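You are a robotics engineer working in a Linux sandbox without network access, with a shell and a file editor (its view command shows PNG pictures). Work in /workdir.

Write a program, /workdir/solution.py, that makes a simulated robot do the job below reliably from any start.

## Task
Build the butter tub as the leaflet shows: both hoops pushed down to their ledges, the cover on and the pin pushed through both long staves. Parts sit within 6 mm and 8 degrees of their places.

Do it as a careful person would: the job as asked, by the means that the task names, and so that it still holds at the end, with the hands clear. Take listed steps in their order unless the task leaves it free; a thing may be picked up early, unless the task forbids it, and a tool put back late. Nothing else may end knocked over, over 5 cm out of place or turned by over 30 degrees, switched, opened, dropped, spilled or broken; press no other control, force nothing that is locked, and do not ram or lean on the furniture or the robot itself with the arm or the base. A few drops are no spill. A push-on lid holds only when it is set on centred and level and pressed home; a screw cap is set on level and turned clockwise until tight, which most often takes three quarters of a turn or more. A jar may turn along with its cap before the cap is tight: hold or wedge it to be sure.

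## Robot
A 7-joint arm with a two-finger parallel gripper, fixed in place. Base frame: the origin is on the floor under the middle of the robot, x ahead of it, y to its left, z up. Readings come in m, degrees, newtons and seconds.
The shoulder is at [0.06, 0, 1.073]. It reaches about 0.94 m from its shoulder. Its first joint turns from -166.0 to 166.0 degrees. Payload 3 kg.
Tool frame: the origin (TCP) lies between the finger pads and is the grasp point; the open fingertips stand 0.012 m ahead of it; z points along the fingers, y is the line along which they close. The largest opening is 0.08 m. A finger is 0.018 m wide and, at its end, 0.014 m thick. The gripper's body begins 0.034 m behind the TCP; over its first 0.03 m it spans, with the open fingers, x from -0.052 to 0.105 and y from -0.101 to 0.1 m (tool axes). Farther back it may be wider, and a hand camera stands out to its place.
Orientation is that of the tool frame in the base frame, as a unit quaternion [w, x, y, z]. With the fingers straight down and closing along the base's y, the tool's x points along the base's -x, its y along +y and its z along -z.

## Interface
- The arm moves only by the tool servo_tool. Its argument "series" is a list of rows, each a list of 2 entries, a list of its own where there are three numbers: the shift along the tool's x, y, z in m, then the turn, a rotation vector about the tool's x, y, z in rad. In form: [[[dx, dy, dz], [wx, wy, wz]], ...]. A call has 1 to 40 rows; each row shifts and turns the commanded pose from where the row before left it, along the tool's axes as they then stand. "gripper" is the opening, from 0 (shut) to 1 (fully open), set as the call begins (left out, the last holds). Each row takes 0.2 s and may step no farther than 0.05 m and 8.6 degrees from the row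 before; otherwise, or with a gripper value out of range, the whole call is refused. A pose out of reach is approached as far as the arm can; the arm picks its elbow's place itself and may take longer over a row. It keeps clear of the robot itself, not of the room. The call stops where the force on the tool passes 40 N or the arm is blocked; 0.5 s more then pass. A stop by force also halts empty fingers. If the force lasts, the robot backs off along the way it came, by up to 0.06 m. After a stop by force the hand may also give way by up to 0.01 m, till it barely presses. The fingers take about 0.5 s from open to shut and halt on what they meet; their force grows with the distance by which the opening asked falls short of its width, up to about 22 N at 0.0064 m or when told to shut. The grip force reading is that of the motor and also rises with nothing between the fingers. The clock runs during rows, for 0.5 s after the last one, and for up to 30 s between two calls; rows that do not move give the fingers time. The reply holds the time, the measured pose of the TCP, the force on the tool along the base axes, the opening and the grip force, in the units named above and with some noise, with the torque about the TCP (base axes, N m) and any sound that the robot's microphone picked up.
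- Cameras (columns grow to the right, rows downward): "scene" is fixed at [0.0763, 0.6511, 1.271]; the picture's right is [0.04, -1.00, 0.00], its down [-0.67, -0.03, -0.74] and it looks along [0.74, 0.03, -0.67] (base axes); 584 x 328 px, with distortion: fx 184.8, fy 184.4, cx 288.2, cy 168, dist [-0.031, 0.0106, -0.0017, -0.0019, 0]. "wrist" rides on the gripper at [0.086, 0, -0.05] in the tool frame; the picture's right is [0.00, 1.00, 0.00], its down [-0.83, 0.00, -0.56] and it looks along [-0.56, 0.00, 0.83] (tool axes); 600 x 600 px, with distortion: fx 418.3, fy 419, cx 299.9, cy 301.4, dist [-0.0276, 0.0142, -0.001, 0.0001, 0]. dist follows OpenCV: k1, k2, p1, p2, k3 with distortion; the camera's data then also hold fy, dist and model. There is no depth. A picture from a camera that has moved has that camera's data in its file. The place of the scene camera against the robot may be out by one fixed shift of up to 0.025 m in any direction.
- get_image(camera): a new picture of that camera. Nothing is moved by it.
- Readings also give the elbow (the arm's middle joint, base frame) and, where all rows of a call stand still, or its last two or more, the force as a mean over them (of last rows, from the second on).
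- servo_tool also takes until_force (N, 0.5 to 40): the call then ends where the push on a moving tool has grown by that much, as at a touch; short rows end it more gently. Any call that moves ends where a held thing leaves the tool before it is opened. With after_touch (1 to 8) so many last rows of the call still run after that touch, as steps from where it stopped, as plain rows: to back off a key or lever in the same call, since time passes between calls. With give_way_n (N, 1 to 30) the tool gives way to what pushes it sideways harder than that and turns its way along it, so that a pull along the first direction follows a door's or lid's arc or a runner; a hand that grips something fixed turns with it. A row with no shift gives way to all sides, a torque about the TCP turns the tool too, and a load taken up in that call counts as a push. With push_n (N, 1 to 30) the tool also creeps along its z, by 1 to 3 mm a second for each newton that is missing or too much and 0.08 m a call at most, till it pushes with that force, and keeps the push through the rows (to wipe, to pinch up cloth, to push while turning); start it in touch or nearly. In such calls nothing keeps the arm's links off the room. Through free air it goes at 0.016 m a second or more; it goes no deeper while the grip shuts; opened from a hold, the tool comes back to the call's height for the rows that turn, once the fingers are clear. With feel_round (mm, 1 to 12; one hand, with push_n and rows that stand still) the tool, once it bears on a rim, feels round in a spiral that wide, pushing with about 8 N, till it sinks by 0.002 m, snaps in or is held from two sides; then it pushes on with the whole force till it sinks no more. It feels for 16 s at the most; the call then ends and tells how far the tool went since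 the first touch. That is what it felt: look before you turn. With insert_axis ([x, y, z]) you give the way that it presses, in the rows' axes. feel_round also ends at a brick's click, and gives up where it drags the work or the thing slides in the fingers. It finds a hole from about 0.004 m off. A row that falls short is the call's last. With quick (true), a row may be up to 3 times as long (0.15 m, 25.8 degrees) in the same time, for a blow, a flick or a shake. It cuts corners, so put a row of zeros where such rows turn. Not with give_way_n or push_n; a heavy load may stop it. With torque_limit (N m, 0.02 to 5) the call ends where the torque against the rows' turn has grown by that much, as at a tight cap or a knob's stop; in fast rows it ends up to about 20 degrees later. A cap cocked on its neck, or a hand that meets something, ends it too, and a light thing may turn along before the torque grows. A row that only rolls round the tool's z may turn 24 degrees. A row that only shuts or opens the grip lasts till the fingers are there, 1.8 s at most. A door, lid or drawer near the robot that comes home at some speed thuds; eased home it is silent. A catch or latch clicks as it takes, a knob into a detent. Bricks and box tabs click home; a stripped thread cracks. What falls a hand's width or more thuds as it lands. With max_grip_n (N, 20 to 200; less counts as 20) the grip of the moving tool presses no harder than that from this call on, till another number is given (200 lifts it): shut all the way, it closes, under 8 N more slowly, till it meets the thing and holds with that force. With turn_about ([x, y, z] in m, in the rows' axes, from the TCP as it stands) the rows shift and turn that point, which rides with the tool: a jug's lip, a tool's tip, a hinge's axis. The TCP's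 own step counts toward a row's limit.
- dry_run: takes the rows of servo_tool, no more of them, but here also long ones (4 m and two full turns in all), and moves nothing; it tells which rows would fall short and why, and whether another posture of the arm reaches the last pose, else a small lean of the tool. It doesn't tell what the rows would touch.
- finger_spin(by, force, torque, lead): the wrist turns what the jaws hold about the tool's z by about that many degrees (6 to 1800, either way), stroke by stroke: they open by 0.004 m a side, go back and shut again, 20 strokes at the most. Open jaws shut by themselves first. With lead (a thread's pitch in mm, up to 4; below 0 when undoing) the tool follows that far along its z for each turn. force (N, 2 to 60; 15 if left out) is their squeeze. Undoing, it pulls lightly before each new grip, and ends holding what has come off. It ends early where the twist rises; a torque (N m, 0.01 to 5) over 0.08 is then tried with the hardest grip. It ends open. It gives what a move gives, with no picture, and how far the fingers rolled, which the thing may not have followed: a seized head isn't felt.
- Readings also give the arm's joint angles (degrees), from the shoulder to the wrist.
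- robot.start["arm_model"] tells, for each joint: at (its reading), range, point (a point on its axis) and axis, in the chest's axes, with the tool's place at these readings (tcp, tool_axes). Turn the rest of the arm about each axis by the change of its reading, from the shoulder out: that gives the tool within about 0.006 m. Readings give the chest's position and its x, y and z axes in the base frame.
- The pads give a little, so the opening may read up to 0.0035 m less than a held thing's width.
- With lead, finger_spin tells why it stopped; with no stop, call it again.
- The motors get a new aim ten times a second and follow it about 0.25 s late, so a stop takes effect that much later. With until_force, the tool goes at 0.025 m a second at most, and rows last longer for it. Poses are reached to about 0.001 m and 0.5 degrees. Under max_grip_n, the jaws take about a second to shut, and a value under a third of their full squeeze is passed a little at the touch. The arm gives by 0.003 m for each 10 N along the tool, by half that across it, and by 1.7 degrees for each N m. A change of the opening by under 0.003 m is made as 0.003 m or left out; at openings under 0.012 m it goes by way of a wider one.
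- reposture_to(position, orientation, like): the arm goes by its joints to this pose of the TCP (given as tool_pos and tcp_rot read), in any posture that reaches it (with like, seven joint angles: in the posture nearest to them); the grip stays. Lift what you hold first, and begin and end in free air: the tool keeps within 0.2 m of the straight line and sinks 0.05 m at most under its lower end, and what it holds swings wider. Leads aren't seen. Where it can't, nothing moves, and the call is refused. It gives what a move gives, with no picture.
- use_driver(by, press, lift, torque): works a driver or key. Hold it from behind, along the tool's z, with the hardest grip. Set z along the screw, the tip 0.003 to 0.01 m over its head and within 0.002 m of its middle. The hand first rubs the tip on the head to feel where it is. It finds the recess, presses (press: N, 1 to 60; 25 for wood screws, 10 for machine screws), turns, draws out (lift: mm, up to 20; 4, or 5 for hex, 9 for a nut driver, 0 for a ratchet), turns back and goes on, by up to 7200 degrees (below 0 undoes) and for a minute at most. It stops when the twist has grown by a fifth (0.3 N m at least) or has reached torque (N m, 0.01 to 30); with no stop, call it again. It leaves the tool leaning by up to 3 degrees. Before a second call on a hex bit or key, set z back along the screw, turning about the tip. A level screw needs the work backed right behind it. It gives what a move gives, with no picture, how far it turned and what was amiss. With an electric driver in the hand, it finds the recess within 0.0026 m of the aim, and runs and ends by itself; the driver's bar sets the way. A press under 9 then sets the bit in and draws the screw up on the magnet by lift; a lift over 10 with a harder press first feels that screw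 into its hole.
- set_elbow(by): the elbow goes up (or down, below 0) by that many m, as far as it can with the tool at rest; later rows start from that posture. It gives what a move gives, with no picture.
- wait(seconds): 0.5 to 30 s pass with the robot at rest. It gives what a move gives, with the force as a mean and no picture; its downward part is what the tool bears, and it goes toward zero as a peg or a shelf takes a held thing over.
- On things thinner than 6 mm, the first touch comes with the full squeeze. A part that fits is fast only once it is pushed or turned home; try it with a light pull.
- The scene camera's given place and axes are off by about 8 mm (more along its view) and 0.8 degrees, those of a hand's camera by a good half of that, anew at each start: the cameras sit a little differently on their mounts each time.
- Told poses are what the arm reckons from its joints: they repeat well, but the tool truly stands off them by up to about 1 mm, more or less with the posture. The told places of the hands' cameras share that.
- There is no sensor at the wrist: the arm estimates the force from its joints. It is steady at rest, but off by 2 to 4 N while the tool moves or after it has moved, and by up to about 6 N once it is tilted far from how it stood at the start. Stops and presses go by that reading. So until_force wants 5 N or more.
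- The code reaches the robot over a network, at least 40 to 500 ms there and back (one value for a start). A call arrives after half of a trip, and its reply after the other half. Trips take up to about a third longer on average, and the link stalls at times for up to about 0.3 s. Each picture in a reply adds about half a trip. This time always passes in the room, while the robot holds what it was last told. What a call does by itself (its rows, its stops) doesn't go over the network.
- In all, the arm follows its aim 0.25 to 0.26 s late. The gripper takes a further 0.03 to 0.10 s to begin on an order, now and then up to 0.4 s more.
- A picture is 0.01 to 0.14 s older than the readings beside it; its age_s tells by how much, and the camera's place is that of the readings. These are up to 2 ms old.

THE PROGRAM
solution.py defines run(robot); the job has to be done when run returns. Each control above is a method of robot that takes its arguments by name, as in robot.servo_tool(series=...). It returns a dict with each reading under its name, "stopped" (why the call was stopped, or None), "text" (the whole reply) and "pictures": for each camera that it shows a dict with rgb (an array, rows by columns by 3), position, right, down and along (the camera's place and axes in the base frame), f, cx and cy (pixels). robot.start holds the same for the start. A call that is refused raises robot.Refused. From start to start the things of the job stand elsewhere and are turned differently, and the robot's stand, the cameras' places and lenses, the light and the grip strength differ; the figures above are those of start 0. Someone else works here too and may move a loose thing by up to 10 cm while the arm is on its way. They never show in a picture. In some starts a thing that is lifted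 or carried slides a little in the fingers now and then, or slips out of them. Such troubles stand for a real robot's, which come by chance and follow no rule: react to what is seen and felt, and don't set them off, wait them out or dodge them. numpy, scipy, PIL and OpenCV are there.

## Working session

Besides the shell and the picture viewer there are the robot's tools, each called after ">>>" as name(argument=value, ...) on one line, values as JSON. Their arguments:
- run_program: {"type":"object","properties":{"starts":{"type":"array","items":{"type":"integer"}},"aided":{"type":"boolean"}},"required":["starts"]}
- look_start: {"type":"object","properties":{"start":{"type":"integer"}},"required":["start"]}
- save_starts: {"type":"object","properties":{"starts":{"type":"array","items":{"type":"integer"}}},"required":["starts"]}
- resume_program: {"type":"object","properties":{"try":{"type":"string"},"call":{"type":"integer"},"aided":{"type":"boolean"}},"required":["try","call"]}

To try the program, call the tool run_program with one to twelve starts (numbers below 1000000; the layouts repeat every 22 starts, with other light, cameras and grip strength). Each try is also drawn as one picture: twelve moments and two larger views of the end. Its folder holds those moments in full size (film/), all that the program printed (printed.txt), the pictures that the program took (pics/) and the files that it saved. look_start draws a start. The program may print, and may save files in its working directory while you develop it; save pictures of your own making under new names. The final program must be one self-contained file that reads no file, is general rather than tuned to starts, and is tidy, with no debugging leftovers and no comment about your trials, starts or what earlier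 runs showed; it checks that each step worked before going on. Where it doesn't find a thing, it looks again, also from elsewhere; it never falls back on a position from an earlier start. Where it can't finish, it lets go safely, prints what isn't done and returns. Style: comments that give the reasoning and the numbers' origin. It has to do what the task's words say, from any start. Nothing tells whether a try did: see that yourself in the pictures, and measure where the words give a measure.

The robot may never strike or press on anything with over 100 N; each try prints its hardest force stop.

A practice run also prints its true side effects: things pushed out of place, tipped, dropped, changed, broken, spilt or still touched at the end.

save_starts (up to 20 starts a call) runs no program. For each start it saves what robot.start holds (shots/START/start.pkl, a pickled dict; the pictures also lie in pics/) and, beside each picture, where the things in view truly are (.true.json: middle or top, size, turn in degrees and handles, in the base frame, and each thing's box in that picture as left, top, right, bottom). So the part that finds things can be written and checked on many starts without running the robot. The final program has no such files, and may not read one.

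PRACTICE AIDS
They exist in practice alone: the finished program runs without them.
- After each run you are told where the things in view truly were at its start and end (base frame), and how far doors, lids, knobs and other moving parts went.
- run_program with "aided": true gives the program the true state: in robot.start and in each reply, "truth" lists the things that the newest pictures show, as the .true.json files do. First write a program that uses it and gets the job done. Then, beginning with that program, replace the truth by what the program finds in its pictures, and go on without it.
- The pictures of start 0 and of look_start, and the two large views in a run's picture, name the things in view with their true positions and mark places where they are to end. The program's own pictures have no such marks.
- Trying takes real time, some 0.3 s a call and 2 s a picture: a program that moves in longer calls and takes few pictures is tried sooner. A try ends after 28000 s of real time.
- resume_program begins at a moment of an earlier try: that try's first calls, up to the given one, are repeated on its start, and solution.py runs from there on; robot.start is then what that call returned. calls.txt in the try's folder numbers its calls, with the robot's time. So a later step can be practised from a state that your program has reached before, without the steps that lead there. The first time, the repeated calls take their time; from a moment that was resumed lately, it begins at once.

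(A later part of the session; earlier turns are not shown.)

```bash
cd /workdir/dev; cat src/60_motion.py
```

```text
# ------------------------------------------------------------------ moving the arm


class Trouble(Exception):
    """A step did not go as planned; the caller looks again and tries anew."""


class Arm:
    """The robot's controls in terms of true poses in the base frame."""

    def __init__(self, robot):
        self.robot = robot
        self.calibration = Calibration()
        self.aim = self.error = np.eye(4)
        self.note(robot.start)

    def note(self, reply):
        w, x, y, z = reply["tcp_rot"]
        self.q = np.array(reply["joint angles"]) * DEG
        commanded, self.error = inv(self.error) @ self.aim, self.calibration.arm_error(self.q)
        self.aim = self.error @ commanded
        self.T = self.error @ pose(Rotation.from_quat([x, y, z, w]).as_matrix(), reply["tool_pos"])
        self.opening = reply["finger_gap"]
        self.force = np.array(reply.get("mean force", reply["force"]))
        self.stopped = reply["stopped"]
        # Rows count from the commanded pose, which the tool follows to within 1 mm and 0.5 degrees.
        if self.stopped or not close_to(self.aim, self.T, 1.6 * MM, 0.8 * DEG):
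            self.aim = self.T

    def call(self, control, aim, **arguments):
        try:
            reply = getattr(self.robot, control)(**arguments)
        except self.robot.Refused as refusal:
            raise Trouble(f"{control} was refused: {refusal}") from refusal
        self.aim = aim
        self.note(reply)

    def servo(self, *goals, step=0.04, turn=8 * DEG, rest=0, **options):
        """Straight ways from goal to goal, in rows of 0.2 s, and so many rows at rest after them."""
        way = [self.aim]
        for goal in goals:
            way += list(between(way[-1], goal, step, turn))
        way = np.array(way + way[-1:] * rest)
        moves = inv(way[:-1]) @ way[1:]
        rows = np.stack([moves[:, :3, 3], to_rotvec(moves[:, :3, :3])], 1).round(7).tolist()
        for first in range(0, len(rows), 40):
            self.call("servo_tool", way[min(first + 40, len(rows))], series=rows[first:first + 40], **options)
            if self.stopped:
                break

    def grip(self, opening, **options):
        self.servo(rest=1, gripper=float(np.clip(opening / FULL_OPENING, 0, 1)), **options)

    def swing(self, q):
        """Go by the joints; False if the arm stops or picks a posture of its own.

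        Pieces of 80 degrees at most keep the tool on the way that was checked; refused ones are halved.
        """
        longest = 80 * DEG
        while True:
            pieces = np.ceil(np.abs((q - self.q) * [1, 1, 1, 1, 1, 1, 0.5]).max() / longest + 1e-9)
            via = self.q + (q - self.q) / pieces
            T = tool_pose(via)
            x, y, z, w = Rotation.from_matrix(T[:3, :3]).as_quat().tolist()
            try:
                self.call("reposture_to", self.error @ T, position=T[:3, 3].tolist(), orientation=[w, x, y, z],
                          like=(via / DEG).tolist())
            except Trouble:
                if longest < 15 * DEG:
                    raise
                longest /= 2
                continue
            as_asked = not self.stopped and np.abs(self.q - via).max() < 0.5 * longest
            if pieces == 1 or not as_asked:
                return as_asked

    def feel(self, *goals, force=7, step=0.005):
        """Go gently till a touch; gives how far short of the last goal the tool has stopped."""
        self.servo(*goals, step=step, until_force=force)
        return apart(self.T, goals[-1])[0]

    def picture(self, with_fingers=False):
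        # A picture may be 0.14 s older than its readings, so the hand has to be at rest.
        self.servo(rest=1)
        return View(self.robot.get_image(camera="wrist")["pictures"]["wrist"], self.calibration, self.q,
                    None if with_fingers else self.opening)


def room_on_way(q, tool, obstacles, far=0.03):
    """The least gap of the tool's boxes and the wrist's links over a run of postures."""
    boxes = np.concatenate([placed(tool_pose(q), tool), link_boxes(q)], -3)
    return gaps(boxes, obstacles, far).min() if clears_pole(q).all() else -far


def joint_line(a, b):
    n = int(np.ceil(np.abs(b - a).max() / (4 * DEG))) + 2
    return np.linspace(a, b, n)


def straight_way(q, goal, tool, obstacles, margin):
    """The postures of a straight servo move if it keeps the margin, or half the gap at its ends; else None."""
    way = follow(q, between(tool_pose(q), goal, 0.02, 8 * DEG))
    if way is None:
        return None
    ends = room_on_way(np.array([q, way[-1]]), tool, obstacles, 0.04)
    return way if room_on_way(way, tool, obstacles) >= min(margin, ends / 2, ends - 0.5 * MM) else None


def ways_up(q, tool, obstacles):
    """Postures that a straight move up from q reaches, lowest first; far out it also draws the hand in."""
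    T = tool_pose(q)
    inward = unit((SHOULDER - T[:3, 3]) * [1, 1, 0])
    found = [q]
    for rise in (0.05, 0.1, 0.16, 0.22, 0.3):
        for pull in (0, 0.35, 0.8, -0.4):
            way = straight_way(q, shifted(T, rise * (UP + pull * inward)), tool, obstacles, 0.01)
            if way is not None and room_on_way(way[-1], tool, obstacles) > 0.01:
                found.append(way[-1])
                break
    return found


def route(start, goal, tool, obstacles, leeway=8 * DEG):
    """A clear way between two postures: [] for a straight move, else the postures between which to swing.

    A straight move will do if it leaves elbow and wrist within the leeway of the goal's.
    """
    way = straight_way(start, tool_pose(goal), tool, obstacles, 0.02)
    if way is not None and np.abs(way[-1] - goal)[3:].max() < leeway:
        return []
    ups, downs = ways_up(start, tool, obstacles), ways_up(goal, tool, obstacles)
    pairs = [(ups[i], downs[j]) for i, j in sorted(product(range(len(ups)), range(len(downs))), key=sum)]
    # The way may also lead through postures with the hand high and drawn in: over its start, midway, over its goal.
    over = [np.array([heading(chain(q)[3] - SHOULDER), -10 * DEG, 0, 95 * DEG, 0, 85 * DEG, q[6]]) for q in (start, goal)]
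    routes = [[up, *vias, down] for vias in ([], [np.mean(over, 0)], over[:1], over[1:], over)
              for up, down in (pairs[::-1] if vias else pairs)]

    @lru_cache(maxsize=None)
    def leg_room(a, b):
        return room_on_way(joint_line(np.array(a), np.array(b)), tool, obstacles, 0.05)

    def room(stops):
        return min(leg_room(tuple(a), tuple(b)) for a, b in zip(stops, stops[1:]))

    stops = next((stops for stops in routes if room(stops) > 0.035), None) or max(routes, key=room)
    return stops if room(stops) > 0.015 else None


def travel(arm, q, goal, tool, obstacles):
    """Bring the tool to the goal pose in about the posture q. If the arm goes its own way, the rest is planned anew."""
    for leeway in (8 * DEG, 45 * DEG, np.pi, None):
        stops = leeway and route(arm.q, q, tool, obstacles, leeway)
        if stops is None:
            raise Trouble("no clear way for the arm")
        if stops and np.abs(stops[0] - arm.q).max() > 1e-6:
            arm.servo(tool_pose(stops[0]))
        if all(not arm.stopped and arm.swing(stop) for stop in stops[1:]) or arm.stopped:
            break
    if not arm.stopped and not close_to(arm.T, goal, 1.5 * MM, 1 * DEG):
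        arm.servo(goal)
    if arm.stopped or apart(arm.T, goal)[0] > 6 * MM:
        raise Trouble(f"the arm did not get there: {arm.stopped}")


def viewpoints(arm, eye, target, tool, obstacles, rolls=None):
    """Postures that put the camera at the eye, looking at the target, the nearest first."""
    look = unit(target - eye)
    base = axes(look, np.cross(eye - SHOULDER, UP))
    found = []
    for roll in np.arange(-180, 180, 20) * DEG if rolls is None else rolls:
        T = pose(base @ rot(2, roll), eye) @ inv(CAMERA)
        q = postures(T)
        if len(q):
            cost = posture_cost(q) + 0.5 * np.abs((q - arm.q) * [1, 1, 1, 1, 1, 1, 0.6]).max(1)
            found.append((cost.min(), q[cost.argmin()], T))
    found.sort(key=lambda f: f[0])
    return (f for f in found if room_on_way(f[1], tool, obstacles) > 0.02)


def look(arm, eye, target, obstacles, rolls=None):
    """Take a picture from about this eye: nearer the robot or higher where it has to be. None if there is no way."""
    tool = hand_boxes(arm.opening)
    inward = unit((SHOULDER - eye) * [1, 1, 0])
    for pull, rise in ((0, 0), (0, 0.04), (0.05, 0), (0.05, 0.06), (0.1, 0), (0.1, 0.1), (0.16, 0.03), (0.24, 0.03)):
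        for _, (_, q, T) in zip(range(2), viewpoints(arm, eye + pull * inward + rise * UP, target, tool, obstacles, rolls)):
            try:
                travel(arm, q, T, tool, obstacles)
            except Trouble:
                continue
            return arm.picture()
    return None
```

```bash
cd /workdir/dev; cat src/80_grasps.py src/84_plans.py
```

```text
# ------------------------------------------------------------------ grasps, and plans to move a part

PLAY = 4.5 * MM         # room between each finger and the part as the hand comes in
RELEASE = 2.5 * MM      # the same as it lets go
FINGER_ROOM, BODY_ROOM = 1.2 * MM, 2.5 * MM
STAND_OFF = 0.055
GROOVE_FLOOR, GROOVE_RADIUS = 5 * MM, 56 * MM


class Grasps:
    """Ways to hold a shape: tool poses in its frame, widths between the fingers, and what speaks against each.

    Grasps of one family differ only in depth. A shallow one is made with the fingertips on the table.
    """

    def __init__(self, T, width, cost, family, shallow):
        self.T, self.width, self.cost, self.family, self.shallow = T, width, cost, family, shallow

    def __len__(self):
        return len(self.T)

    def __getitem__(self, which):
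        return Grasps(*(column[which] for column in vars(self).values()))

    def hands(self, play):
        """The hand's boxes in the tool frame for each grasp."""
        spread = np.concatenate([fingers(2.0) - fingers(0.0), 0 * HAND])
        return hand_boxes(0.0) + spread * (opening_for(self.width, play) / 2)[:, None, None, None]


def opening_for(width, play):
    # The jaws reach openings under 12 mm only by way of a wider one.
    return np.maximum(width + 2 * play, 12.5 * MM)


def grasps_from(shape, table):
    """Grasps from rows of (TCP in mm, way in, closing line, width in mm, cost, family, shallow).

    The camera may be on either side; it should see the part's length, so that a slip can be measured.
    """
    tcp, way, closing, width, cost, family, shallow = (np.array(column * 2) for column in zip(*table))
    side = np.repeat([1, -1], len(table))
    T = pose(axes(way, side[:, None] * np.cross(closing, way)), tcp * MM)
    if shape in STAVES or shape is PIN:
        spine = apply(inv(T @ CAMERA), np.linspace(0, 2 * shape.middle[2], 16)[:, None] * UP)
        u = np.clip(spine[..., :2] / np.maximum(spine[..., 2:], 1e-3), -0.68, 0.68)
        cost = cost + 1.5 * np.exp(-norm(np.ptp(u, axis=1), axis=1) / 0.2)
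    grasps = Grasps(T, width * MM, cost, 2 * family + (side > 0), shallow)
    return grasps[gaps(placed(T, HAND), shape.boxes, 0.004).min(1) > 2.5 * MM]


def edge_grasps(shape, roll):
    """The pads close on the stave's outer corners, their line turned by roll about its length.

    They have to reach past those corners, since the bevels squeeze out of the grip.
    """
    top = shape.height / MM
    spots = [(22, 10.9, 42.1), (40, 10.9, 42.1), (67, 8, 40.2), (76, 8, 40.2), (85, 8, 40.2)]
    spots += [(z, 5.2, 38.4) for z in np.arange(108, top - 8, 14)]
    table = []
    for family, ((z, x, width), angle, side) in enumerate(product(spots, (0, 20, 35, 44, 52, 60, 70, 80, 90, 102, 115), (1, -1))):
        sin, cos = np.sin(angle * DEG), np.cos(angle * DEG)
        way = rot(2, roll) @ (side * sin, 0, -cos)
        deepest = 12 * sin + 9 * abs(cos)
        # One pad bites more than the middle and one less. Rolled by about 18 degrees,
        # the one on the inner face's side of the corner may lie flat on its bevel.
        lever = 20 * abs(np.sin(roll))
        spare = min(lever, (x - 2) * (side > 0 and abs(roll) > 11.5 * DEG) - lever)
        for least in [b for b in (1, 2, 3, 4.5, 6.5, 9) if b < deepest + spare - 1 and angle > 30] + [deepest + spare]:
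            if least > 0.9:
                tcp = np.array([x, 0, z]) - (deepest + spare - least) / max(sin, 0.1) * way
                cost = 0.3 + 0.8 * np.exp(-least / 2.5) + 0.025 * min(abs(roll) / DEG, 10) + 0.005 * abs(z - 0.5 * top)
                table.append((tcp, way, rot(2, roll)[:, 1], width * np.cos(roll), cost, family, least < 6))
    return table


def face_grasps(shape):
    """The outer pad has to cover the crown of the stave's arc, so it may be 7.5 mm off the middle at most.

    The deeper the stave is in the fingers, the farther it can slide before it falls.
    """
    top = shape.height / MM
    spots = [(top - 4, 8), (top - 8, 8), (top - 14, 8), (top - 29, 8 if top > 150 else 11), (76, 11), (32, 14)]
    spots += [(125, 8)] * (top > 150)
    table = []
    for (z, width), angle, y in product(spots, (0, 6, 12, 20, 35, 50, 65, 78, 90, 110), (-7.5, -4, 0, 4, 7.5)):
        for side in (1, -1) if angle else (1,):
            way = np.array([0, side * np.sin(angle * DEG), -np.cos(angle * DEG)])
            cost = 0.004 * y * y + 0.005 * angle + 0.003 * max(0, top - 30 - z) + np.exp((z - top) / 12)
            table.append(((width / 2, y, z), way, (1, 0, 0), width, cost, 1000 + len(table), False))
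    return table


def hoop_grasps(shape):
    """The wall is pinched by its upper part, so that the rest can go over the staves."""
    table = []
    for family, lean in enumerate(np.array([0, -15, 15, -30, 30, -45, 45]) * DEG):
        way = rot(0, lean) @ -UP
        tip = np.array([shape.radius / MM, 0, 9 + 9 * abs(np.sin(lean))])
        table.append((tip - 12 * way, way, (1, 0, 0), 5.1, 0.02 * abs(lean) / DEG, family, False))
    return table


def cover_grasps():
    table = []
    for x, lean in product((0, -12, 12, -24, 24), np.array([0, -15, 15, -30, 30, -45, 45]) * DEG):
        way = rot(1, lean) @ -UP
        tip = np.array([x, 0, 19.5 + 9 * abs(np.sin(lean))])
        table.append((tip - 12 * way, way, (0, 1, 0), 16, 0.01 * abs(x) + 0.015 * abs(lean) / DEG, len(table), False))
    return table


def pin_grasps():
    """By the head, to push it home, best with the hand leaning so that the camera looks ahead; by the shaft, to lay it elsewhere."""
    table = []
    for family, ((z, width), angle) in enumerate(product(((160, 19.8), (125, 10), (90, 10), (55, 10)), (45, 52, 60, 75, 90, 110, 130))):
        sin, cos = np.sin(angle * DEG), np.cos(angle * DEG)
        way = np.array([sin, 0, -cos])
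        for bite in (3, 5, 8, 11):
            tcp = z * UP - (12 * sin + 9 * abs(cos) - bite) / sin * way
            table.append((tcp, way, (0, 1, 0), width, 0.9 * np.exp(-bite / 3) + 0.008 * abs(angle - 50), family, bite < 7))
    return table


@lru_cache(maxsize=None)
def grasps_of(shape, rolls=()):
    if shape in STAVES:
        table = edge_grasps(shape, 0.0) + face_grasps(shape)
        for k, roll in enumerate(rolls, 1):
            table += [(*row[:5], row[5] + 2000 * k, row[6]) for row in edge_grasps(shape, roll * DEG)]
        return grasps_from(shape, table)
    return grasps_from(shape, cover_grasps() if shape is COVER else pin_grasps() if shape is PIN else hoop_grasps(shape))


def grasps_for(part):
    """A lying stave also gets grasps with a more level closing line, so that both fingers can get low."""
    x, y, z = part.T[2, :3]
    if part.shape not in STAVES or abs(z) > 0.9 or abs(y) > abs(x):
        return grasps_of(part.shape)
    level = int(round(np.clip(np.arctan(y / x) / DEG, -20, 20)))
    return grasps_of(part.shape, tuple(roll for roll in (level, level - np.sign(level) * 4, level - np.sign(level) * 8)
                                       if roll * level > 0 and (roll == level or abs(roll) > 3)))


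def alike(shape, T):
    """The poses in which the part looks the same."""
    if shape in STAVES:
        return [T]
    if shape is PIN:        # its x points down, or nearly
        T = pose(axes(T[:3, 2], (1e-3, 0, -1)), T[:3, 3])
        return [T @ pose(rot(2, angle * DEG)) for angle in (0, -25, 25, -50, 50)]
    count = 2 if shape is COVER else 24
    return [T @ pose(rot(2, 2 * np.pi * k / count)) for k in range(count)]


def hand_room(tools, hands, obstacles):
    """For each tool pose, how much more room than they need the fingers and the rest of the hand have."""
    boxes = hands @ np.swapaxes(tools[:, None, :3, :3], -1, -2)
    boxes[..., 3, :] += tools[:, None, :3, 3]
    boxes[..., 4, :] = hands[..., 4, :]
    room = gaps(boxes, obstacles, 0.016)
    return np.minimum(room[:, :6].min(1) - FINGER_ROOM, (room[:, 6:].min(1) - BODY_ROOM) / 3)


class Hold:
    """The hand on a part at one pose: the way by which it comes or goes empty, and the way that it goes laden."""

    def __init__(self, T, grasps, k, way, laden, cost):
        self.T, self.index, self.way, self.laden, self.cost = T, k, way, laden, cost
        self.grasp, self.width, self.shallow = grasps.T[k], grasps.width[k], grasps.shallow[k]
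        self.place = self.q_empty = self.q_laden = None

    def check(self, obstacles):
        """Find a posture from which the arm can go both ways, and add its cost."""
        tool = self.T @ self.grasp
        for q in postures(tool)[::7][:4]:
            ways = []
            for offsets in ([self.way], self.laden):
                stops = [tool] + [shifted(tool, offset) for offset in offsets]
                ways.append(follow(q, np.concatenate([between(a, b, 0.025, 1) for a, b in zip(stops, stops[1:])])))
            if all(way is not None for way in ways) and gaps(link_boxes(np.concatenate([[q]] + ways)), obstacles).min() > 0.012:
                self.q_empty, self.q_laden = ways[0][-1], ways[1][-1]
                self.cost += posture_cost(q)
                return
        self.cost = np.inf


def holds(T, grasps, play, laden, obstacles, squeeze=0.0):
    """The grasps of a part at T that leave the hand room, also on its way; laden lists offsets, the nearest first.

    Once a part is in the hand there is no choice of grasp, and the hand may squeeze by more closely.
    """
    tools, hands = T @ grasps.T, grown(grasps.hands(play), -squeeze)
    # The flange, 0.207 m behind the TCP, gets no farther than 0.8 m from the shoulder.
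    live = np.flatnonzero((tools[:, 2, 2] < 0.1) & (norm(apply(tools, [(0, 0, -0.207)])[:, 0] - SHOULDER, axis=1) < 0.8))
    room = np.full(len(tools), -1.0)
    room[live] = hand_room(tools[live], hands[live], obstacles)
    live = np.flatnonzero(room > 0)
    live = live[np.lexsort((grasps.cost[live], grasps.family[live]))]
    live = live[np.unique(grasps.family[live], return_index=True)[1]]
    for start, end in zip([np.zeros(3)] + laden, laden):
        for share in (0.4, 1):
            live = live[hand_room(shifted(tools[live], start + share * (end - start)), hands[live], obstacles) > 0]
    found = []
    back = -tools[:, :3, 2]
    rising = unit(UP - tools[:, 2:3, 1] * tools[:, :3, 1])
    for way in (back, unit(back + rising), rising):
        along = room[live]
        for distance in (0.008, 0.02, 0.035, STAND_OFF):
            along = np.minimum(along, hand_room(shifted(tools[live], distance * way[live]), hands[live], obstacles))
        found += [Hold(T, grasps, k, STAND_OFF * way[k], laden, 0.9 * np.exp(-r / (1.3 * MM)))
                  for k, r in zip(live, along) if r > 0]
        live = live[along <= 0]
    return found


def way_out(part, others):
    """A straight way by which the part comes free of the others, as near to straight up as can be, or None."""
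    if part.shape is PIN and clash(part, [p for p in others if p.shape is LONG]):
        return 0.16 * part.T[:3, 2]
    fixed = solid(others)
    ways = [UP] + [rot(2, a * DEG) @ rot(1, e * DEG) @ UP for e in (20, 45, 70) for a in range(0, 360, 45)]
    if abs(part.T[2, 2]) > 0.9:
        ways.insert(0, part.T[:3, 2] * np.sign(part.T[2, 2]))
    least = min(gaps(placed(part.T, part.shape.core), fixed).min(), 0) - 0.5 * MM
    for way in ways:
        steps = np.arange(3, 61, 3)[:, None] * MM * way
        if gaps(placed(shifted(part.T, steps), part.shape.core), fixed).min() > least:
            return 0.06 * way
    return None


@dataclass(eq=False)
class Place:
    """Where a part may go, and how it gets there."""

    frame: Part                 # the tub or the board
    local: np.ndarray           # the part's pose in that frame
    offsets: list               # the offsets in that frame by which it comes, the last first
    cost: float = 0.0
    name: object = None
    slack: float = 4 * MM       # how far short of its place the part may be let go
    beyond: float = 4 * MM      # how far past its place it may go in search of a touch
    force: float = 6.0          # the push at which it ends; the arm cannot feel less
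    watched: bool = False       # whether the hand stops to look at each of the offsets
    squeeze: float = 0.0        # by how much the hand's margins are cut

    @property
    def T(self):
        return self.frame.T @ self.local

    @property
    def entry(self):
        return [self.frame.T[:3, :3] @ offset for offset in self.offsets]


def drops(shape, grasps, places, obstacles, squeeze=0.0):
    """The holds in which the hand can bring a part to one of the places and let go."""
    found = []
    for place in places:
        for T in alike(shape, place.T):
            for hold in holds(T, grasps, RELEASE, place.entry, obstacles, max(squeeze, place.squeeze)):
                hold.place = place
                hold.cost += place.cost
                found.append(hold)
    return found


def cheapest(sides, obstacles):
    """One hold from each list, all with the same grasp, of least cost; postures are sought only for hopeful ones."""
    def hope(hold):
        return hold.cost + 0.1 * (hold.q_empty is None)

    groups = {}
    for k, side in enumerate(sides):
        for hold in sorted(side, key=hope):
            groups.setdefault(hold.index, [[] for _ in sides])[k].append(hold)
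    groups = [group for group in groups.values() if all(group)]
    for _ in range(500 * bool(groups)):
        group = min(groups, key=lambda g: sum(hope(side[0]) for side in g))
        if any(side[0].cost == np.inf for side in group):
            break
        fresh = [side for side in group if side[0].q_empty is None]
        if not fresh:
            return [side[0] for side in group]
        fresh[0][0].check(obstacles)
        fresh[0].sort(key=hope)
    done = [[min(side, key=lambda h: np.inf if h.q_empty is None else h.cost) for side in group] for group in groups]
    done = [pair for pair in done if all(hold.q_empty is not None for hold in pair)]
    return min(done, key=total_cost, default=None)


def total_cost(plan):
    return sum(hold.cost for hold in plan) if plan else np.inf


def picks(part, others, obstacles):
    """The holds in which the hand can take the part and lift it free, and the grasps that they index."""
    lift = way_out(part, others)
    grasps = grasps_for(part)
    found = [] if lift is None else [hold for T in alike(part.shape, part.T)
                                     for hold in holds(T, grasps, PLAY, [lift], obstacles)]
    used, indices = np.unique([hold.index for hold in found], return_inverse=True)
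    grasps = grasps[used.astype(int)]
    grasps.family = np.arange(len(grasps))
    for hold, index in zip(found, indices):
        hold.index = index
        hold.cost += grasps.cost[index]
        # A grasp like one that has failed is put back; after two failures it is left out.
        likeness = sum(np.exp(-np.dot(apart(part.T @ failed, hold.T @ hold.grasp), (1 / 0.02, 1 / (40 * DEG))))
                       for failed in part.failed)
        hold.cost += 1.5 * likeness if likeness < 1.6 else np.inf
    return [hold for hold in found if hold.cost < np.inf], grasps
# ------------------------------------------------------------------ choosing the next move


class Move:
    """A part to be carried by a plan (the holds to take it and to set it down), or to be slid by a motion."""

    def __init__(self, part, plan=None, motion=None, end=None, sinks=False):
        self.part, self.plan, self.motion, self.sinks = part, plan, motion, sinks
        self.end = plan[-1].T if plan else end


@contextmanager
def supposing(part, T):
    actual, part.T = part.T, T
    try:
        yield
    finally:
        part.T = actual


def carry(scene, part, places, then=None, extra=NO_BOXES):
    """The best move of the part to one of the places after which then() holds. With places None, any way to take it."""
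    obstacles = np.concatenate([scene.obstacles(part), extra])
    starts, grasps = picks(part, scene.parts(part), obstacles)
    if not starts or places is None:
        plan = cheapest([starts], obstacles)
        return plan and Move(part, plan)
    ends = drops(part.shape, grasps, places() if callable(places) else places, obstacles)
    for _ in range(5):
        plan = cheapest([starts, ends], obstacles)
        if not plan:
            break
        with supposing(part, plan[1].T):
            good = then is None or then()
        laden = np.concatenate([hand_boxes(plan[0].width), placed(inv(plan[0].grasp), part.shape.boxes)])
        if good and route(plan[0].q_laden, plan[1].q_laden, laden, obstacles) is not None:
            return Move(part, plan)
        ends = [hold for hold in ends if not close_to(hold.T, plan[1].T, 0.02, 20 * DEG)]
    return None


def slide(scene, part, then):
    """The shortest slide of a lying part after which then() holds."""
    if part.shape in HOOPS or (part.shape is not COVER and abs(part.T[2, 2]) > 0.5):
        return None
    refused = list(part.slides)
    for motion, end, sinks in slides(scene, part):
        if len(refused) < 40 and not any(close_to(end, T, 0.02, 14 * DEG) for T in refused):
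            with supposing(part, end):
                good = then()
            if good and finger_path(scene, part, motion):
                return Move(part, motion=motion, end=end, sinks=sinks)
            refused.append(end)
    return None


def stations(scene, part):
    """Where a part can wait: a stave in a slot, the others on the board."""
    return slot_places(scene, part) if part.shape in STAVES else lying_places(scene, part)


def first(moves):
    return next(filter(None, moves), None)


def uppermost(parts):
    return sorted(parts, key=lambda p: 0.02 * len(p.failed) - p.middle[2])


def moves_toward(scene, parts, goals):
    """Ever longer ways to bring one of the parts to a goal; the first move of each, or None."""
    def ready(part):
        return carry(scene, part, goals)

    def nearly_ready(part):
        return carry(scene, part, lambda: goals + stations(scene, part))

    for part in parts:
        yield ready(part)
    for part in parts:
        yield carry(scene, part, lambda: stations(scene, part), lambda: ready(part))
    for part in (p for p in parts if p.shape in STAVES and not nearly_ready(p)):
        yield carry(scene, part, lambda: lying_places(scene, part), lambda: nearly_ready(part))


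def set_aside(scene, part, avoid, then=None):
    """A move that takes a part well away from a point."""
    def away(places):
        for place in places:
            place.cost += 2 * np.exp(-norm((place.T[:3, 3] - avoid)[:2]) / 0.12)
        return [place for place in places if norm((apply(place.T, part.shape.middle) - part.middle)[:2]) > 0.03]

    return ((part.shape in STAVES and carry(scene, part, lambda: away(slot_places(scene, part)), then))
            or carry(scene, part, lambda: away(lying_places(scene, part, [avoid])), then))


def neighbours(scene, part, reach=0.14):
    """The loose parts round a part, the nearest first; those that were moved before come later."""
    near = [(gaps(part.boxes, other.boxes, reach).min(), other) for other in scene.loose if other is not part]
    return [other for gap, other in sorted(near, key=lambda n: n[0] + 0.04 * n[1].shoves)
            if gap < reach and other.shoves < 3]


def moves_to_free(scene, parts):
    """Moves that let the hand get at one of the parts: by sliding it, or by taking its neighbours away."""
    def shove(other, part, then=None):
        move = set_aside(scene, other, part.middle, then)
        other.shoves += bool(move)
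        return move

    shut_in = [part for part in parts if not carry(scene, part, None)] or parts
    for part in shut_in:
        for other in neighbours(scene, part)[:4]:
            with supposing(other, shifted(other.T, UP)):
                helps = carry(scene, part, None)
            if helps:
                yield shove(other, part, lambda: carry(scene, part, None))
    for part in shut_in:
        for other in neighbours(scene, part, 2 * MM):
            if other.middle[2] > part.middle[2]:
                yield shove(other, part)
        yield slide(scene, part, lambda: carry(scene, part, None))
    for part in shut_in:
        for other in neighbours(scene, part):
            yield shove(other, part)
    for part in shut_in:
        for other in neighbours(scene, part, 0.05):
            yield slide(scene, other, lambda: carry(scene, other, None))


def next_move(scene, shape, goals):
    """The next move toward one of the goals, or None. Where the hand has no room there, it is made, or the margins are cut."""
    def has_room(*without):
        obstacles = scene.obstacles(*without)
        return cheapest([drops(shape, grasps_of(shape), goals, obstacles)], obstacles)

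    parts = uppermost(p for p in scene.loose if p.shape is shape)
    move = first(moves_toward(scene, parts, goals))
    if not move and not has_room():
        if has_room(*scene.loose):
            return first(set_aside(scene, other, scene.tub.middle, has_room) for other in neighbours(scene, scene.tub, 0.2))
        for goal in goals:
            goal.squeeze = 2.5 * MM
        move = first(moves_toward(scene, parts, goals))
    return move or first(moves_to_free(scene, parts))


def clearing_move(scene):
    """Before the staves go in: a move for a part that they would touch, or would shut in."""
    tub = finished_tub(scene)
    for part in uppermost(p for p in scene.loose if p.shoves < 2):
        gap = gaps(part.boxes, tub, 0.15).min()
        if gap < 0.025 or (gap < 0.15 and not carry(scene, part, None, extra=tub)):
            move = set_aside(scene, part, scene.tub.middle, lambda: carry(scene, part, None, extra=tub))
            if not move and gap < 0.05:
                move = slide(scene, part, lambda: gaps(part.boxes, tub).min() > 0.025 and carry(scene, part, None, extra=tub))
            if move:
                part.shoves += 1
                return move
    return None
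```

```bash
cd /workdir/dev; cat src/82_places.py
```

```text
# ------------------------------------------------------------------ places, and sliding what cannot be gripped

BOARD_AREA = np.array([(-430, -215), (430, 115)]) * MM
TABLE_AREA = np.array([(-570, -232), (560, 260)]) * MM      # what there is of the table round the board
SHORT_TOP, LONG_TOP = GROOVE_FLOOR + SHORT.height, GROOVE_FLOOR + LONG.height
# Heights over the board: the hoops' lower rims on their ledges, the cover's plug within the staves.
HOME = {LIGHT_HOOP: 0.059, DARK_HOOP: 0.102, COVER: SHORT_TOP - 8 * MM}


def within(points, area, margin=0.0):
    return ((points[..., :2] > area[0] + margin) & (points[..., :2] < area[1] - margin)).all(-1)


def groove_place(scene, k, out=0.0, aside=0.0, along=0.0):
    """The k-th of ten places round the tub, leaning by so many degrees and shifted along the groove.

    The stave comes from outside, where its bevels have room, but steeply: then it wedges
    its neighbours aside, whereas a level push would slide the tub.
    """
    turn = k * 36 * DEG
    local = pose(rot(2, turn + along / GROOVE_RADIUS)) @ pose(p=(GROOVE_RADIUS, 0, GROOVE_FLOOR))
    local = local @ nudged(np.eye(4), np.array([7, 0, 12]) * MM, np.array([0, 0, 0, -aside, out, 0]) * DEG)
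    outside = 0.08 * UP + 0.016 * level_dir(turn)
    return Place(scene.tub, local, [0.028 * UP, outside, outside + 0.01 * UP], 0.05 * out, name=k)


def groove_places(scene, k):
    """A stave that leans outward rights itself when let go; one that leans inward may stay so.

    It goes midway between two neighbours, and keeps 0.9 of the joint's 1.4 mm from a single one.
    Next to a long stave, a lean out and away from it makes room for the hand's body.
    """
    offsets = {side: apply(inv(groove_place(scene, j).T) @ scene.built[j].T, 0.1 * UP)[1]
               for side, j in ((-1, (k - 1) % 10), (1, (k + 1) % 10)) if j in scene.built}
    along = (np.mean(list(offsets.values())) if len(offsets) == 2
             else sum(side * min(0, side * offset + 0.5 * MM) for side, offset in offsets.items()))
    away = {1: 1, 4: -1}.get(k % 5)
    return [groove_place(scene, k, 0.7, 0, along)] + ([groove_place(scene, k, 2, away, along)] if away and len(offsets) < 2 else [])


def final_places(scene, shape):
    """Where a hoop, the cover or the pin is let go. The tub slides before the arm feels a level push, so their way in is watched."""
    def on_long_staves(*point):
        return [apply(inv(scene.tub.T) @ scene.built[k].T, np.array(point) * MM) for k in (0, 5)]

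    if shape is PIN:
        # Along the line between the two holes, till the head is 1.5 mm from the stave.
        # The tip meets them 143 and 27 mm before that. The hand looks just past each, so that a miss hardly moves the tub.
        near, far = on_long_staves(8, 0, HOLE_HEIGHT / MM)
        back = unit(near - far)
        return [Place(scene.tub, pose(axes(back, -UP), near - 0.1435 * back), [d * MM * back for d in (11, 21, 40, 85, 125, 137, 158)],
                      name=shape, slack=3 * MM, beyond=0, watched=True)]
    # The cover ends pressed home. A hoop is led over the short staves till the inner finger is about to meet them.
    end = HOME[shape] if shape is COVER else SHORT_TOP - 6 * MM
    shorts = np.mean([apply(inv(scene.tub.T) @ scene.built[k].T, SHORT.height * UP) for k in range(10)], 0) * [1, 1, 0]
    tops = on_long_staves(0, 0, LONG.height / MM)
    entry = [np.mean(tops, 0) * [1, 1, 0] - shorts + (LONG_TOP + height - end) * UP for height in (-0.014, 0.012)]
    return [Place(scene.tub, pose(axes(UP, tops[0] - tops[1]), shorts + end * UP), entry, name=shape, slack=3 * MM, watched=True,
                  **({"beyond": 7 * MM, "force": 15} if shape is COVER else {"beyond": 0}))]


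def pushing_way(scene, shape, sides):
    """A posture over a hoop and the tool's poses down to its ledge, from the first of these sides that has room; or None.

    The shut fingers lie along the hoop, with their inner edge 3.6 mm in from its rim and so 1 mm off
    the staves. The hand leans out so that its body clears them too.
    """
    obstacles = scene.obstacles(*(p for p in scene.built.values() if p.shape is not LONG))
    for side, lean in product(sides, np.array([15, 22]) * DEG):
        R = axes((-np.sin(lean), 0, -np.cos(lean)), (1, 0, 0))
        edge = np.array([shape.radius - 1.35 * MM, 0, HOME[shape] + 0.017 + 3.6 * MM * np.tan(lean)])
        home = scene.tub.T @ pose(rot(2, side * DEG)) @ pose(R, edge - R @ (-9 * MM, 0, 12 * MM))
        above = shifted(home, (SHORT_TOP + 0.035 - edge[2]) * UP)
        way = between(above, shifted(home, -7 * MM * UP), 0.015, 1)
        if gaps(placed(way, hand_boxes(0.0)), obstacles).min() > 2 * MM:
            for q in postures(above)[::7][:4]:
                down = follow(q, way)
                if down is not None and gaps(link_boxes(down), obstacles).min() > 0.012:
                    return q, above, home
    return None


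def place_of(scene, part):
    """The name of the place that a part is in, or None. A hoop has its place once it is round the long staves."""
    shape, T = part.shape, inv(scene.tub.T) @ part.T
    if shape in STAVES:
        k = int(round(heading(T[:3, 3]) / (36 * DEG))) % 10
        there = close_to(part.T, groove_place(scene, k).T, 5 * MM, 7 * DEG)
        return k if there and shape is stave_for(k) else None
    if shape is PIN:
        ends = apply(T, [(0, 0, 0), (0, 0, 0.145)]) - (GROOVE_FLOOR + HOLE_HEIGHT) * UP
        there = norm(ends[:, 1:], axis=1).max() < 0.01 and abs(ends[1, 0] - 0.064) < 5 * MM and ends[0, 0] < -0.07
    elif shape is COVER:
        there = norm(T[:3, 3] - HOME[shape] * UP) < 4 * MM and T[2, 2] > np.cos(4 * DEG)
    else:
        there = norm(T[:2, 3]) < 0.012 and HOME[shape] - 0.01 < T[2, 3] < LONG_TOP - 0.005 and T[2, 2] > np.cos(20 * DEG)
    return shape if there else None


def finished_tub(scene):
    """The boxes of all ten staves in their places."""
    return boxes_of([Part(stave_for(k), groove_place(scene, k).T) for k in range(10)])


def is_free(place, part, scene, margin):
    """Whether the loose parts leave room for this part in the place and on its way in."""
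    others = np.concatenate([scene.clutter, boxes_of([p for p in scene.loose if p is not part])])
    poses = shifted(place.T, np.array([np.zeros(3)] + place.entry))
    return gaps(placed(poses, part.shape.boxes), others).min() > margin


def slot_places(scene, part):
    """The free slots of the racks: a stave stands in one while the hand takes a new grip."""
    places = [Place(scene.board, pose(rot(2, turn), (x * MM, y * MM, 0)) @ pose(p=(-7 * MM, 0, 0)), [0.045 * UP], 1.0)
              for x, y, turn in product(RACK_SLOTS, RACK_ROWS, (0, np.pi))]
    places = [place for place in places if is_free(place, part, scene, 7 * MM)]
    lying = [p.middle for p in scene.loose if p is not part and p.shape in STAVES and p.T[2, 2] < 0.9]
    for place in places:        # a stave that stands is in the way of those that lie near
        place.cost += sum(0.15 * np.exp(-norm((middle - place.T[:3, 3])[:2]) / 0.08) for middle in lying)
        place.cost += 6 * max(0, out_from_shoulder(place.T[:3, 3]) - 0.66)
        place.cost += sum(norm(miss - place.T[:3, 3]) < 0.03 for miss in scene.misses)
    return places


def resting(shape, flat_down=True):
    """The pose of a part that lies on the plane z = 0 with its middle over the origin and its length along x."""
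    if shape is PIN:                            # on its head and its tip
        R, support = rot(1, 88 * DEG), (9.9, 0, 145)
    elif shape in STAVES and flat_down:
        R, support = axes((1, 0, 0), UP), (0, 0, 0)
    elif shape in STAVES:                       # on its thickest step and its top
        R, support = rot(1, 90 * DEG + np.arctan(6 * MM / (shape.height - 0.057))), (14, 0, 52)
    else:
        R, support = np.eye(3), (0, 0, 0)
    return pose(R, -np.r_[(R @ shape.middle)[:2], (R @ support)[2] * MM])


def lying_places(scene, part, avoid=()):
    """Roomy places to lay a part on the board, in good reach, clear of the tub and far from the points to avoid."""
    shape, board = part.shape, scene.board
    x, y = np.meshgrid(np.arange(-0.41, 0.42, 0.025), np.arange(-0.2, 0.11, 0.025))
    spots = np.c_[x.ravel(), y.ravel(), 0 * x.ravel()]
    spots = spots[norm(spots - apply(inv(board.T), scene.tub.T[:3, 3]), axis=1) > 0.15]
    others = np.concatenate([scene.clutter, board.boxes[1:], boxes_of(scene.parts(part, board)), finished_tub(scene)])
    reach = out_from_shoulder(apply(board.T, spots))
    base = 2 * np.abs(reach - 0.55) + 8 * np.maximum(0, 0.43 - reach)
    for point in [*avoid, *scene.misses]:
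        base += np.exp(-norm((apply(board.T, spots) - point)[:, :2], axis=1) / 0.08)
    places = []
    turns = np.arange(1 if shape in HOOPS else 12) * 30 * DEG
    for flat_down, turn in product((True, False)[:1 + (shape in STAVES)], turns):
        local = pose(rot(2, turn), spots) @ resting(shape, flat_down)
        room = gaps(placed(board.T @ local, shape.boxes), others, 0.045).min(1)
        on_board = within(apply(local, shape.points[::5]), BOARD_AREA, -6 * MM).all(1)
        cost = np.where(on_board & (room > 7 * MM), base + 20 * (0.045 - room), np.inf)
        for _ in range(2):
            k = cost.argmin()
            if cost[k] < np.inf:
                places.append(Place(board, local[k], [0.05 * UP], 2 + cost[k], slack=0.015))
                cost[norm(spots - spots[k], axis=1) < 0.08] = np.inf
    return sorted(places, key=lambda place: place.cost)


def slides(scene, part):
    """Level motions that bring a lying part to where the fingers have room beside it, the shortest first.

    Each is the motion, the pose in which the part should come to lie, and whether it sinks on the way.
    """
    shape, board = part.shape, scene.board
    lie = resting(shape, part.T[2, 0] > 0)
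    length = 0 if shape is COVER else 2
    yaw = heading(board.T[:3, :3].T @ part.T[:3, length])
    steps = np.array([np.zeros(3)] + [d * MM * level_dir(a) for d in (12, 24, 38, 55, 80, 115, 160, 220)
                                      for a in np.r_[np.arange(16) * np.pi / 8, yaw, yaw + np.pi]])
    turns = np.array([0, -10, 10, -22, 22, -38, 38, -60, 60]) * DEG
    steps, turns = np.repeat(steps, len(turns), 0), np.tile(turns, len(steps))
    spots = apply(inv(board.T), part.middle) * [1, 1, 0] + steps
    ends = pose(rot(2, yaw + turns), spots) @ lie
    rim = apply(ends, shape.points[::5])
    # It has to end with its middle well on the board, or wholly on the table.
    on_board = within(spots, BOARD_AREA, 0.024) & (part.middle[2] > board.T[2, 3] + 2 * MM)
    on_table = ~within(rim, BOARD_AREA, -2 * MM).any(1) & within(rim, TABLE_AREA).all(1)
    ends = board.T @ shifted(ends, -BOARD_THICKNESS * on_table[:, None] * UP)
    others = scene.parts(part)
    standing = np.concatenate([scene.clutter, boxes_of([p for p in others if p is not board]), board.boxes[1:]])
    live = np.flatnonzero(on_board | on_table)
    live = live[gaps(placed(ends[live], shape.boxes), standing).min(1) > MM]

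    def motions(share):
        R = rot(2, share * turns[live])
        return pose(R, part.middle - R @ part.middle + share * steps[live] @ board.T[:3, :3].T)

    fixed = np.concatenate([solid(others), scene.tub.boxes])
    least = min(gaps(placed(part.T, shape.core), fixed).min() - 0.7 * MM, MM)
    for share in (0.1, 0.2, 0.35, 0.5, 0.65, 0.8, 1):
        live = live[gaps(placed(motions(share) @ part.T, shape.core), fixed).min(1) > least]
    # The room for the fingers beside the best few places along its length.
    sides = np.array([box((x - 11, x + 11), (side * 24, side * 45), (3, 40))
                      for x in np.linspace(-0.7, 0.7, 5) * shape.size / MM for side in (-1, 1)])
    frames = board.T @ pose(rot(2, yaw + turns[live]), spots[live] - BOARD_THICKNESS * on_table[live, None] * UP)
    room = gaps(placed(frames, sides), np.concatenate([standing, board.boxes[:1]]), 0.02)
    room = np.sort(room.reshape(len(live), 5, 2).min(2), 1)[:, -3:]
    cost = (norm(steps[live], axis=1) / 0.1 + np.abs(turns[live]) / (50 * DEG) + (room < 2 * MM).sum(1) * 0.5
            + 6 * np.maximum(0, out_from_shoulder(frames[:, :3, 3]) - 0.68))
    moves = motions(1)
    return [(moves[k], ends[live[k]], abs(apply(ends[live[k]], shape.middle)[2] - part.middle[2]) > 2 * MM)
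            for k in np.argsort(cost) if room[k, -1] > 2 * MM]


def finger_path(scene, part, motion):
    """A posture over the part and the tool's poses by which the shut fingertips press on it and slide it; or None."""
    shape = part.shape
    if shape in STAVES and part.T[2, 0] > 0:
        points = [(14, 0, 30), (11, 0, 75), (8, 0, shape.height / MM - 17)]
    elif shape in STAVES:                       # between the two places on which it rests
        points = [(0, 0, z) for z in np.linspace(66, shape.height / MM - 22, 3)]
    else:
        points = [(x, 0, 32) for x in (-22, 0, 22)] if shape is COVER else [(0, 0, z) for z in (40, 90, 158)]
    points = apply(part.T, np.array(points) * MM) + (shape is PIN) * np.outer((5, 5, 9.9), UP) * MM
    length = part.T[:3, 0 if shape is COVER else 2]
    turn = to_rotvec(motion[:3, :3])[2]
    # Pressed where it moves the most, the part turns with the fingers.
    order = np.argsort(-norm(apply(motion, points) - points, axis=1)) if abs(turn) > DEG else (1, 0, 2)
    tool, obstacles = hand_boxes(0.0), scene.obstacles(part)
    for lean, point, across in product((0, 18, -18, 32, -32), points[list(order)], (0, 90)):
        for closing in (rot(2, (across + flip) * DEG) @ unit(length * [1, 1, 0]) for flip in (0, 180)):
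            way = from_rotvec(lean * DEG * closing) @ -UP
            side = np.cross(closing, way)
            start = pose(axes(way, side), point - 0.012 * way + 9 * MM * np.sign(np.round(side[2], 3)) * side)
            R = rot(2, np.linspace(0, turn, 9))
            moved = np.linspace(part.middle, apply(motion, part.middle), 9)
            path = pose(R, moved - R @ part.middle) @ start
            above = shifted(start, 0.04 * UP)
            route_poses = np.concatenate([between(above, start, 0.02, 1), path, [shifted(path[-1], 0.04 * UP)]])
            if gaps(placed(route_poses, tool), obstacles).min() > 1.5 * MM:
                for q in postures(above)[::9][:3]:
                    if follow(q, route_poses) is not None:
                        return q, path
    return None
```

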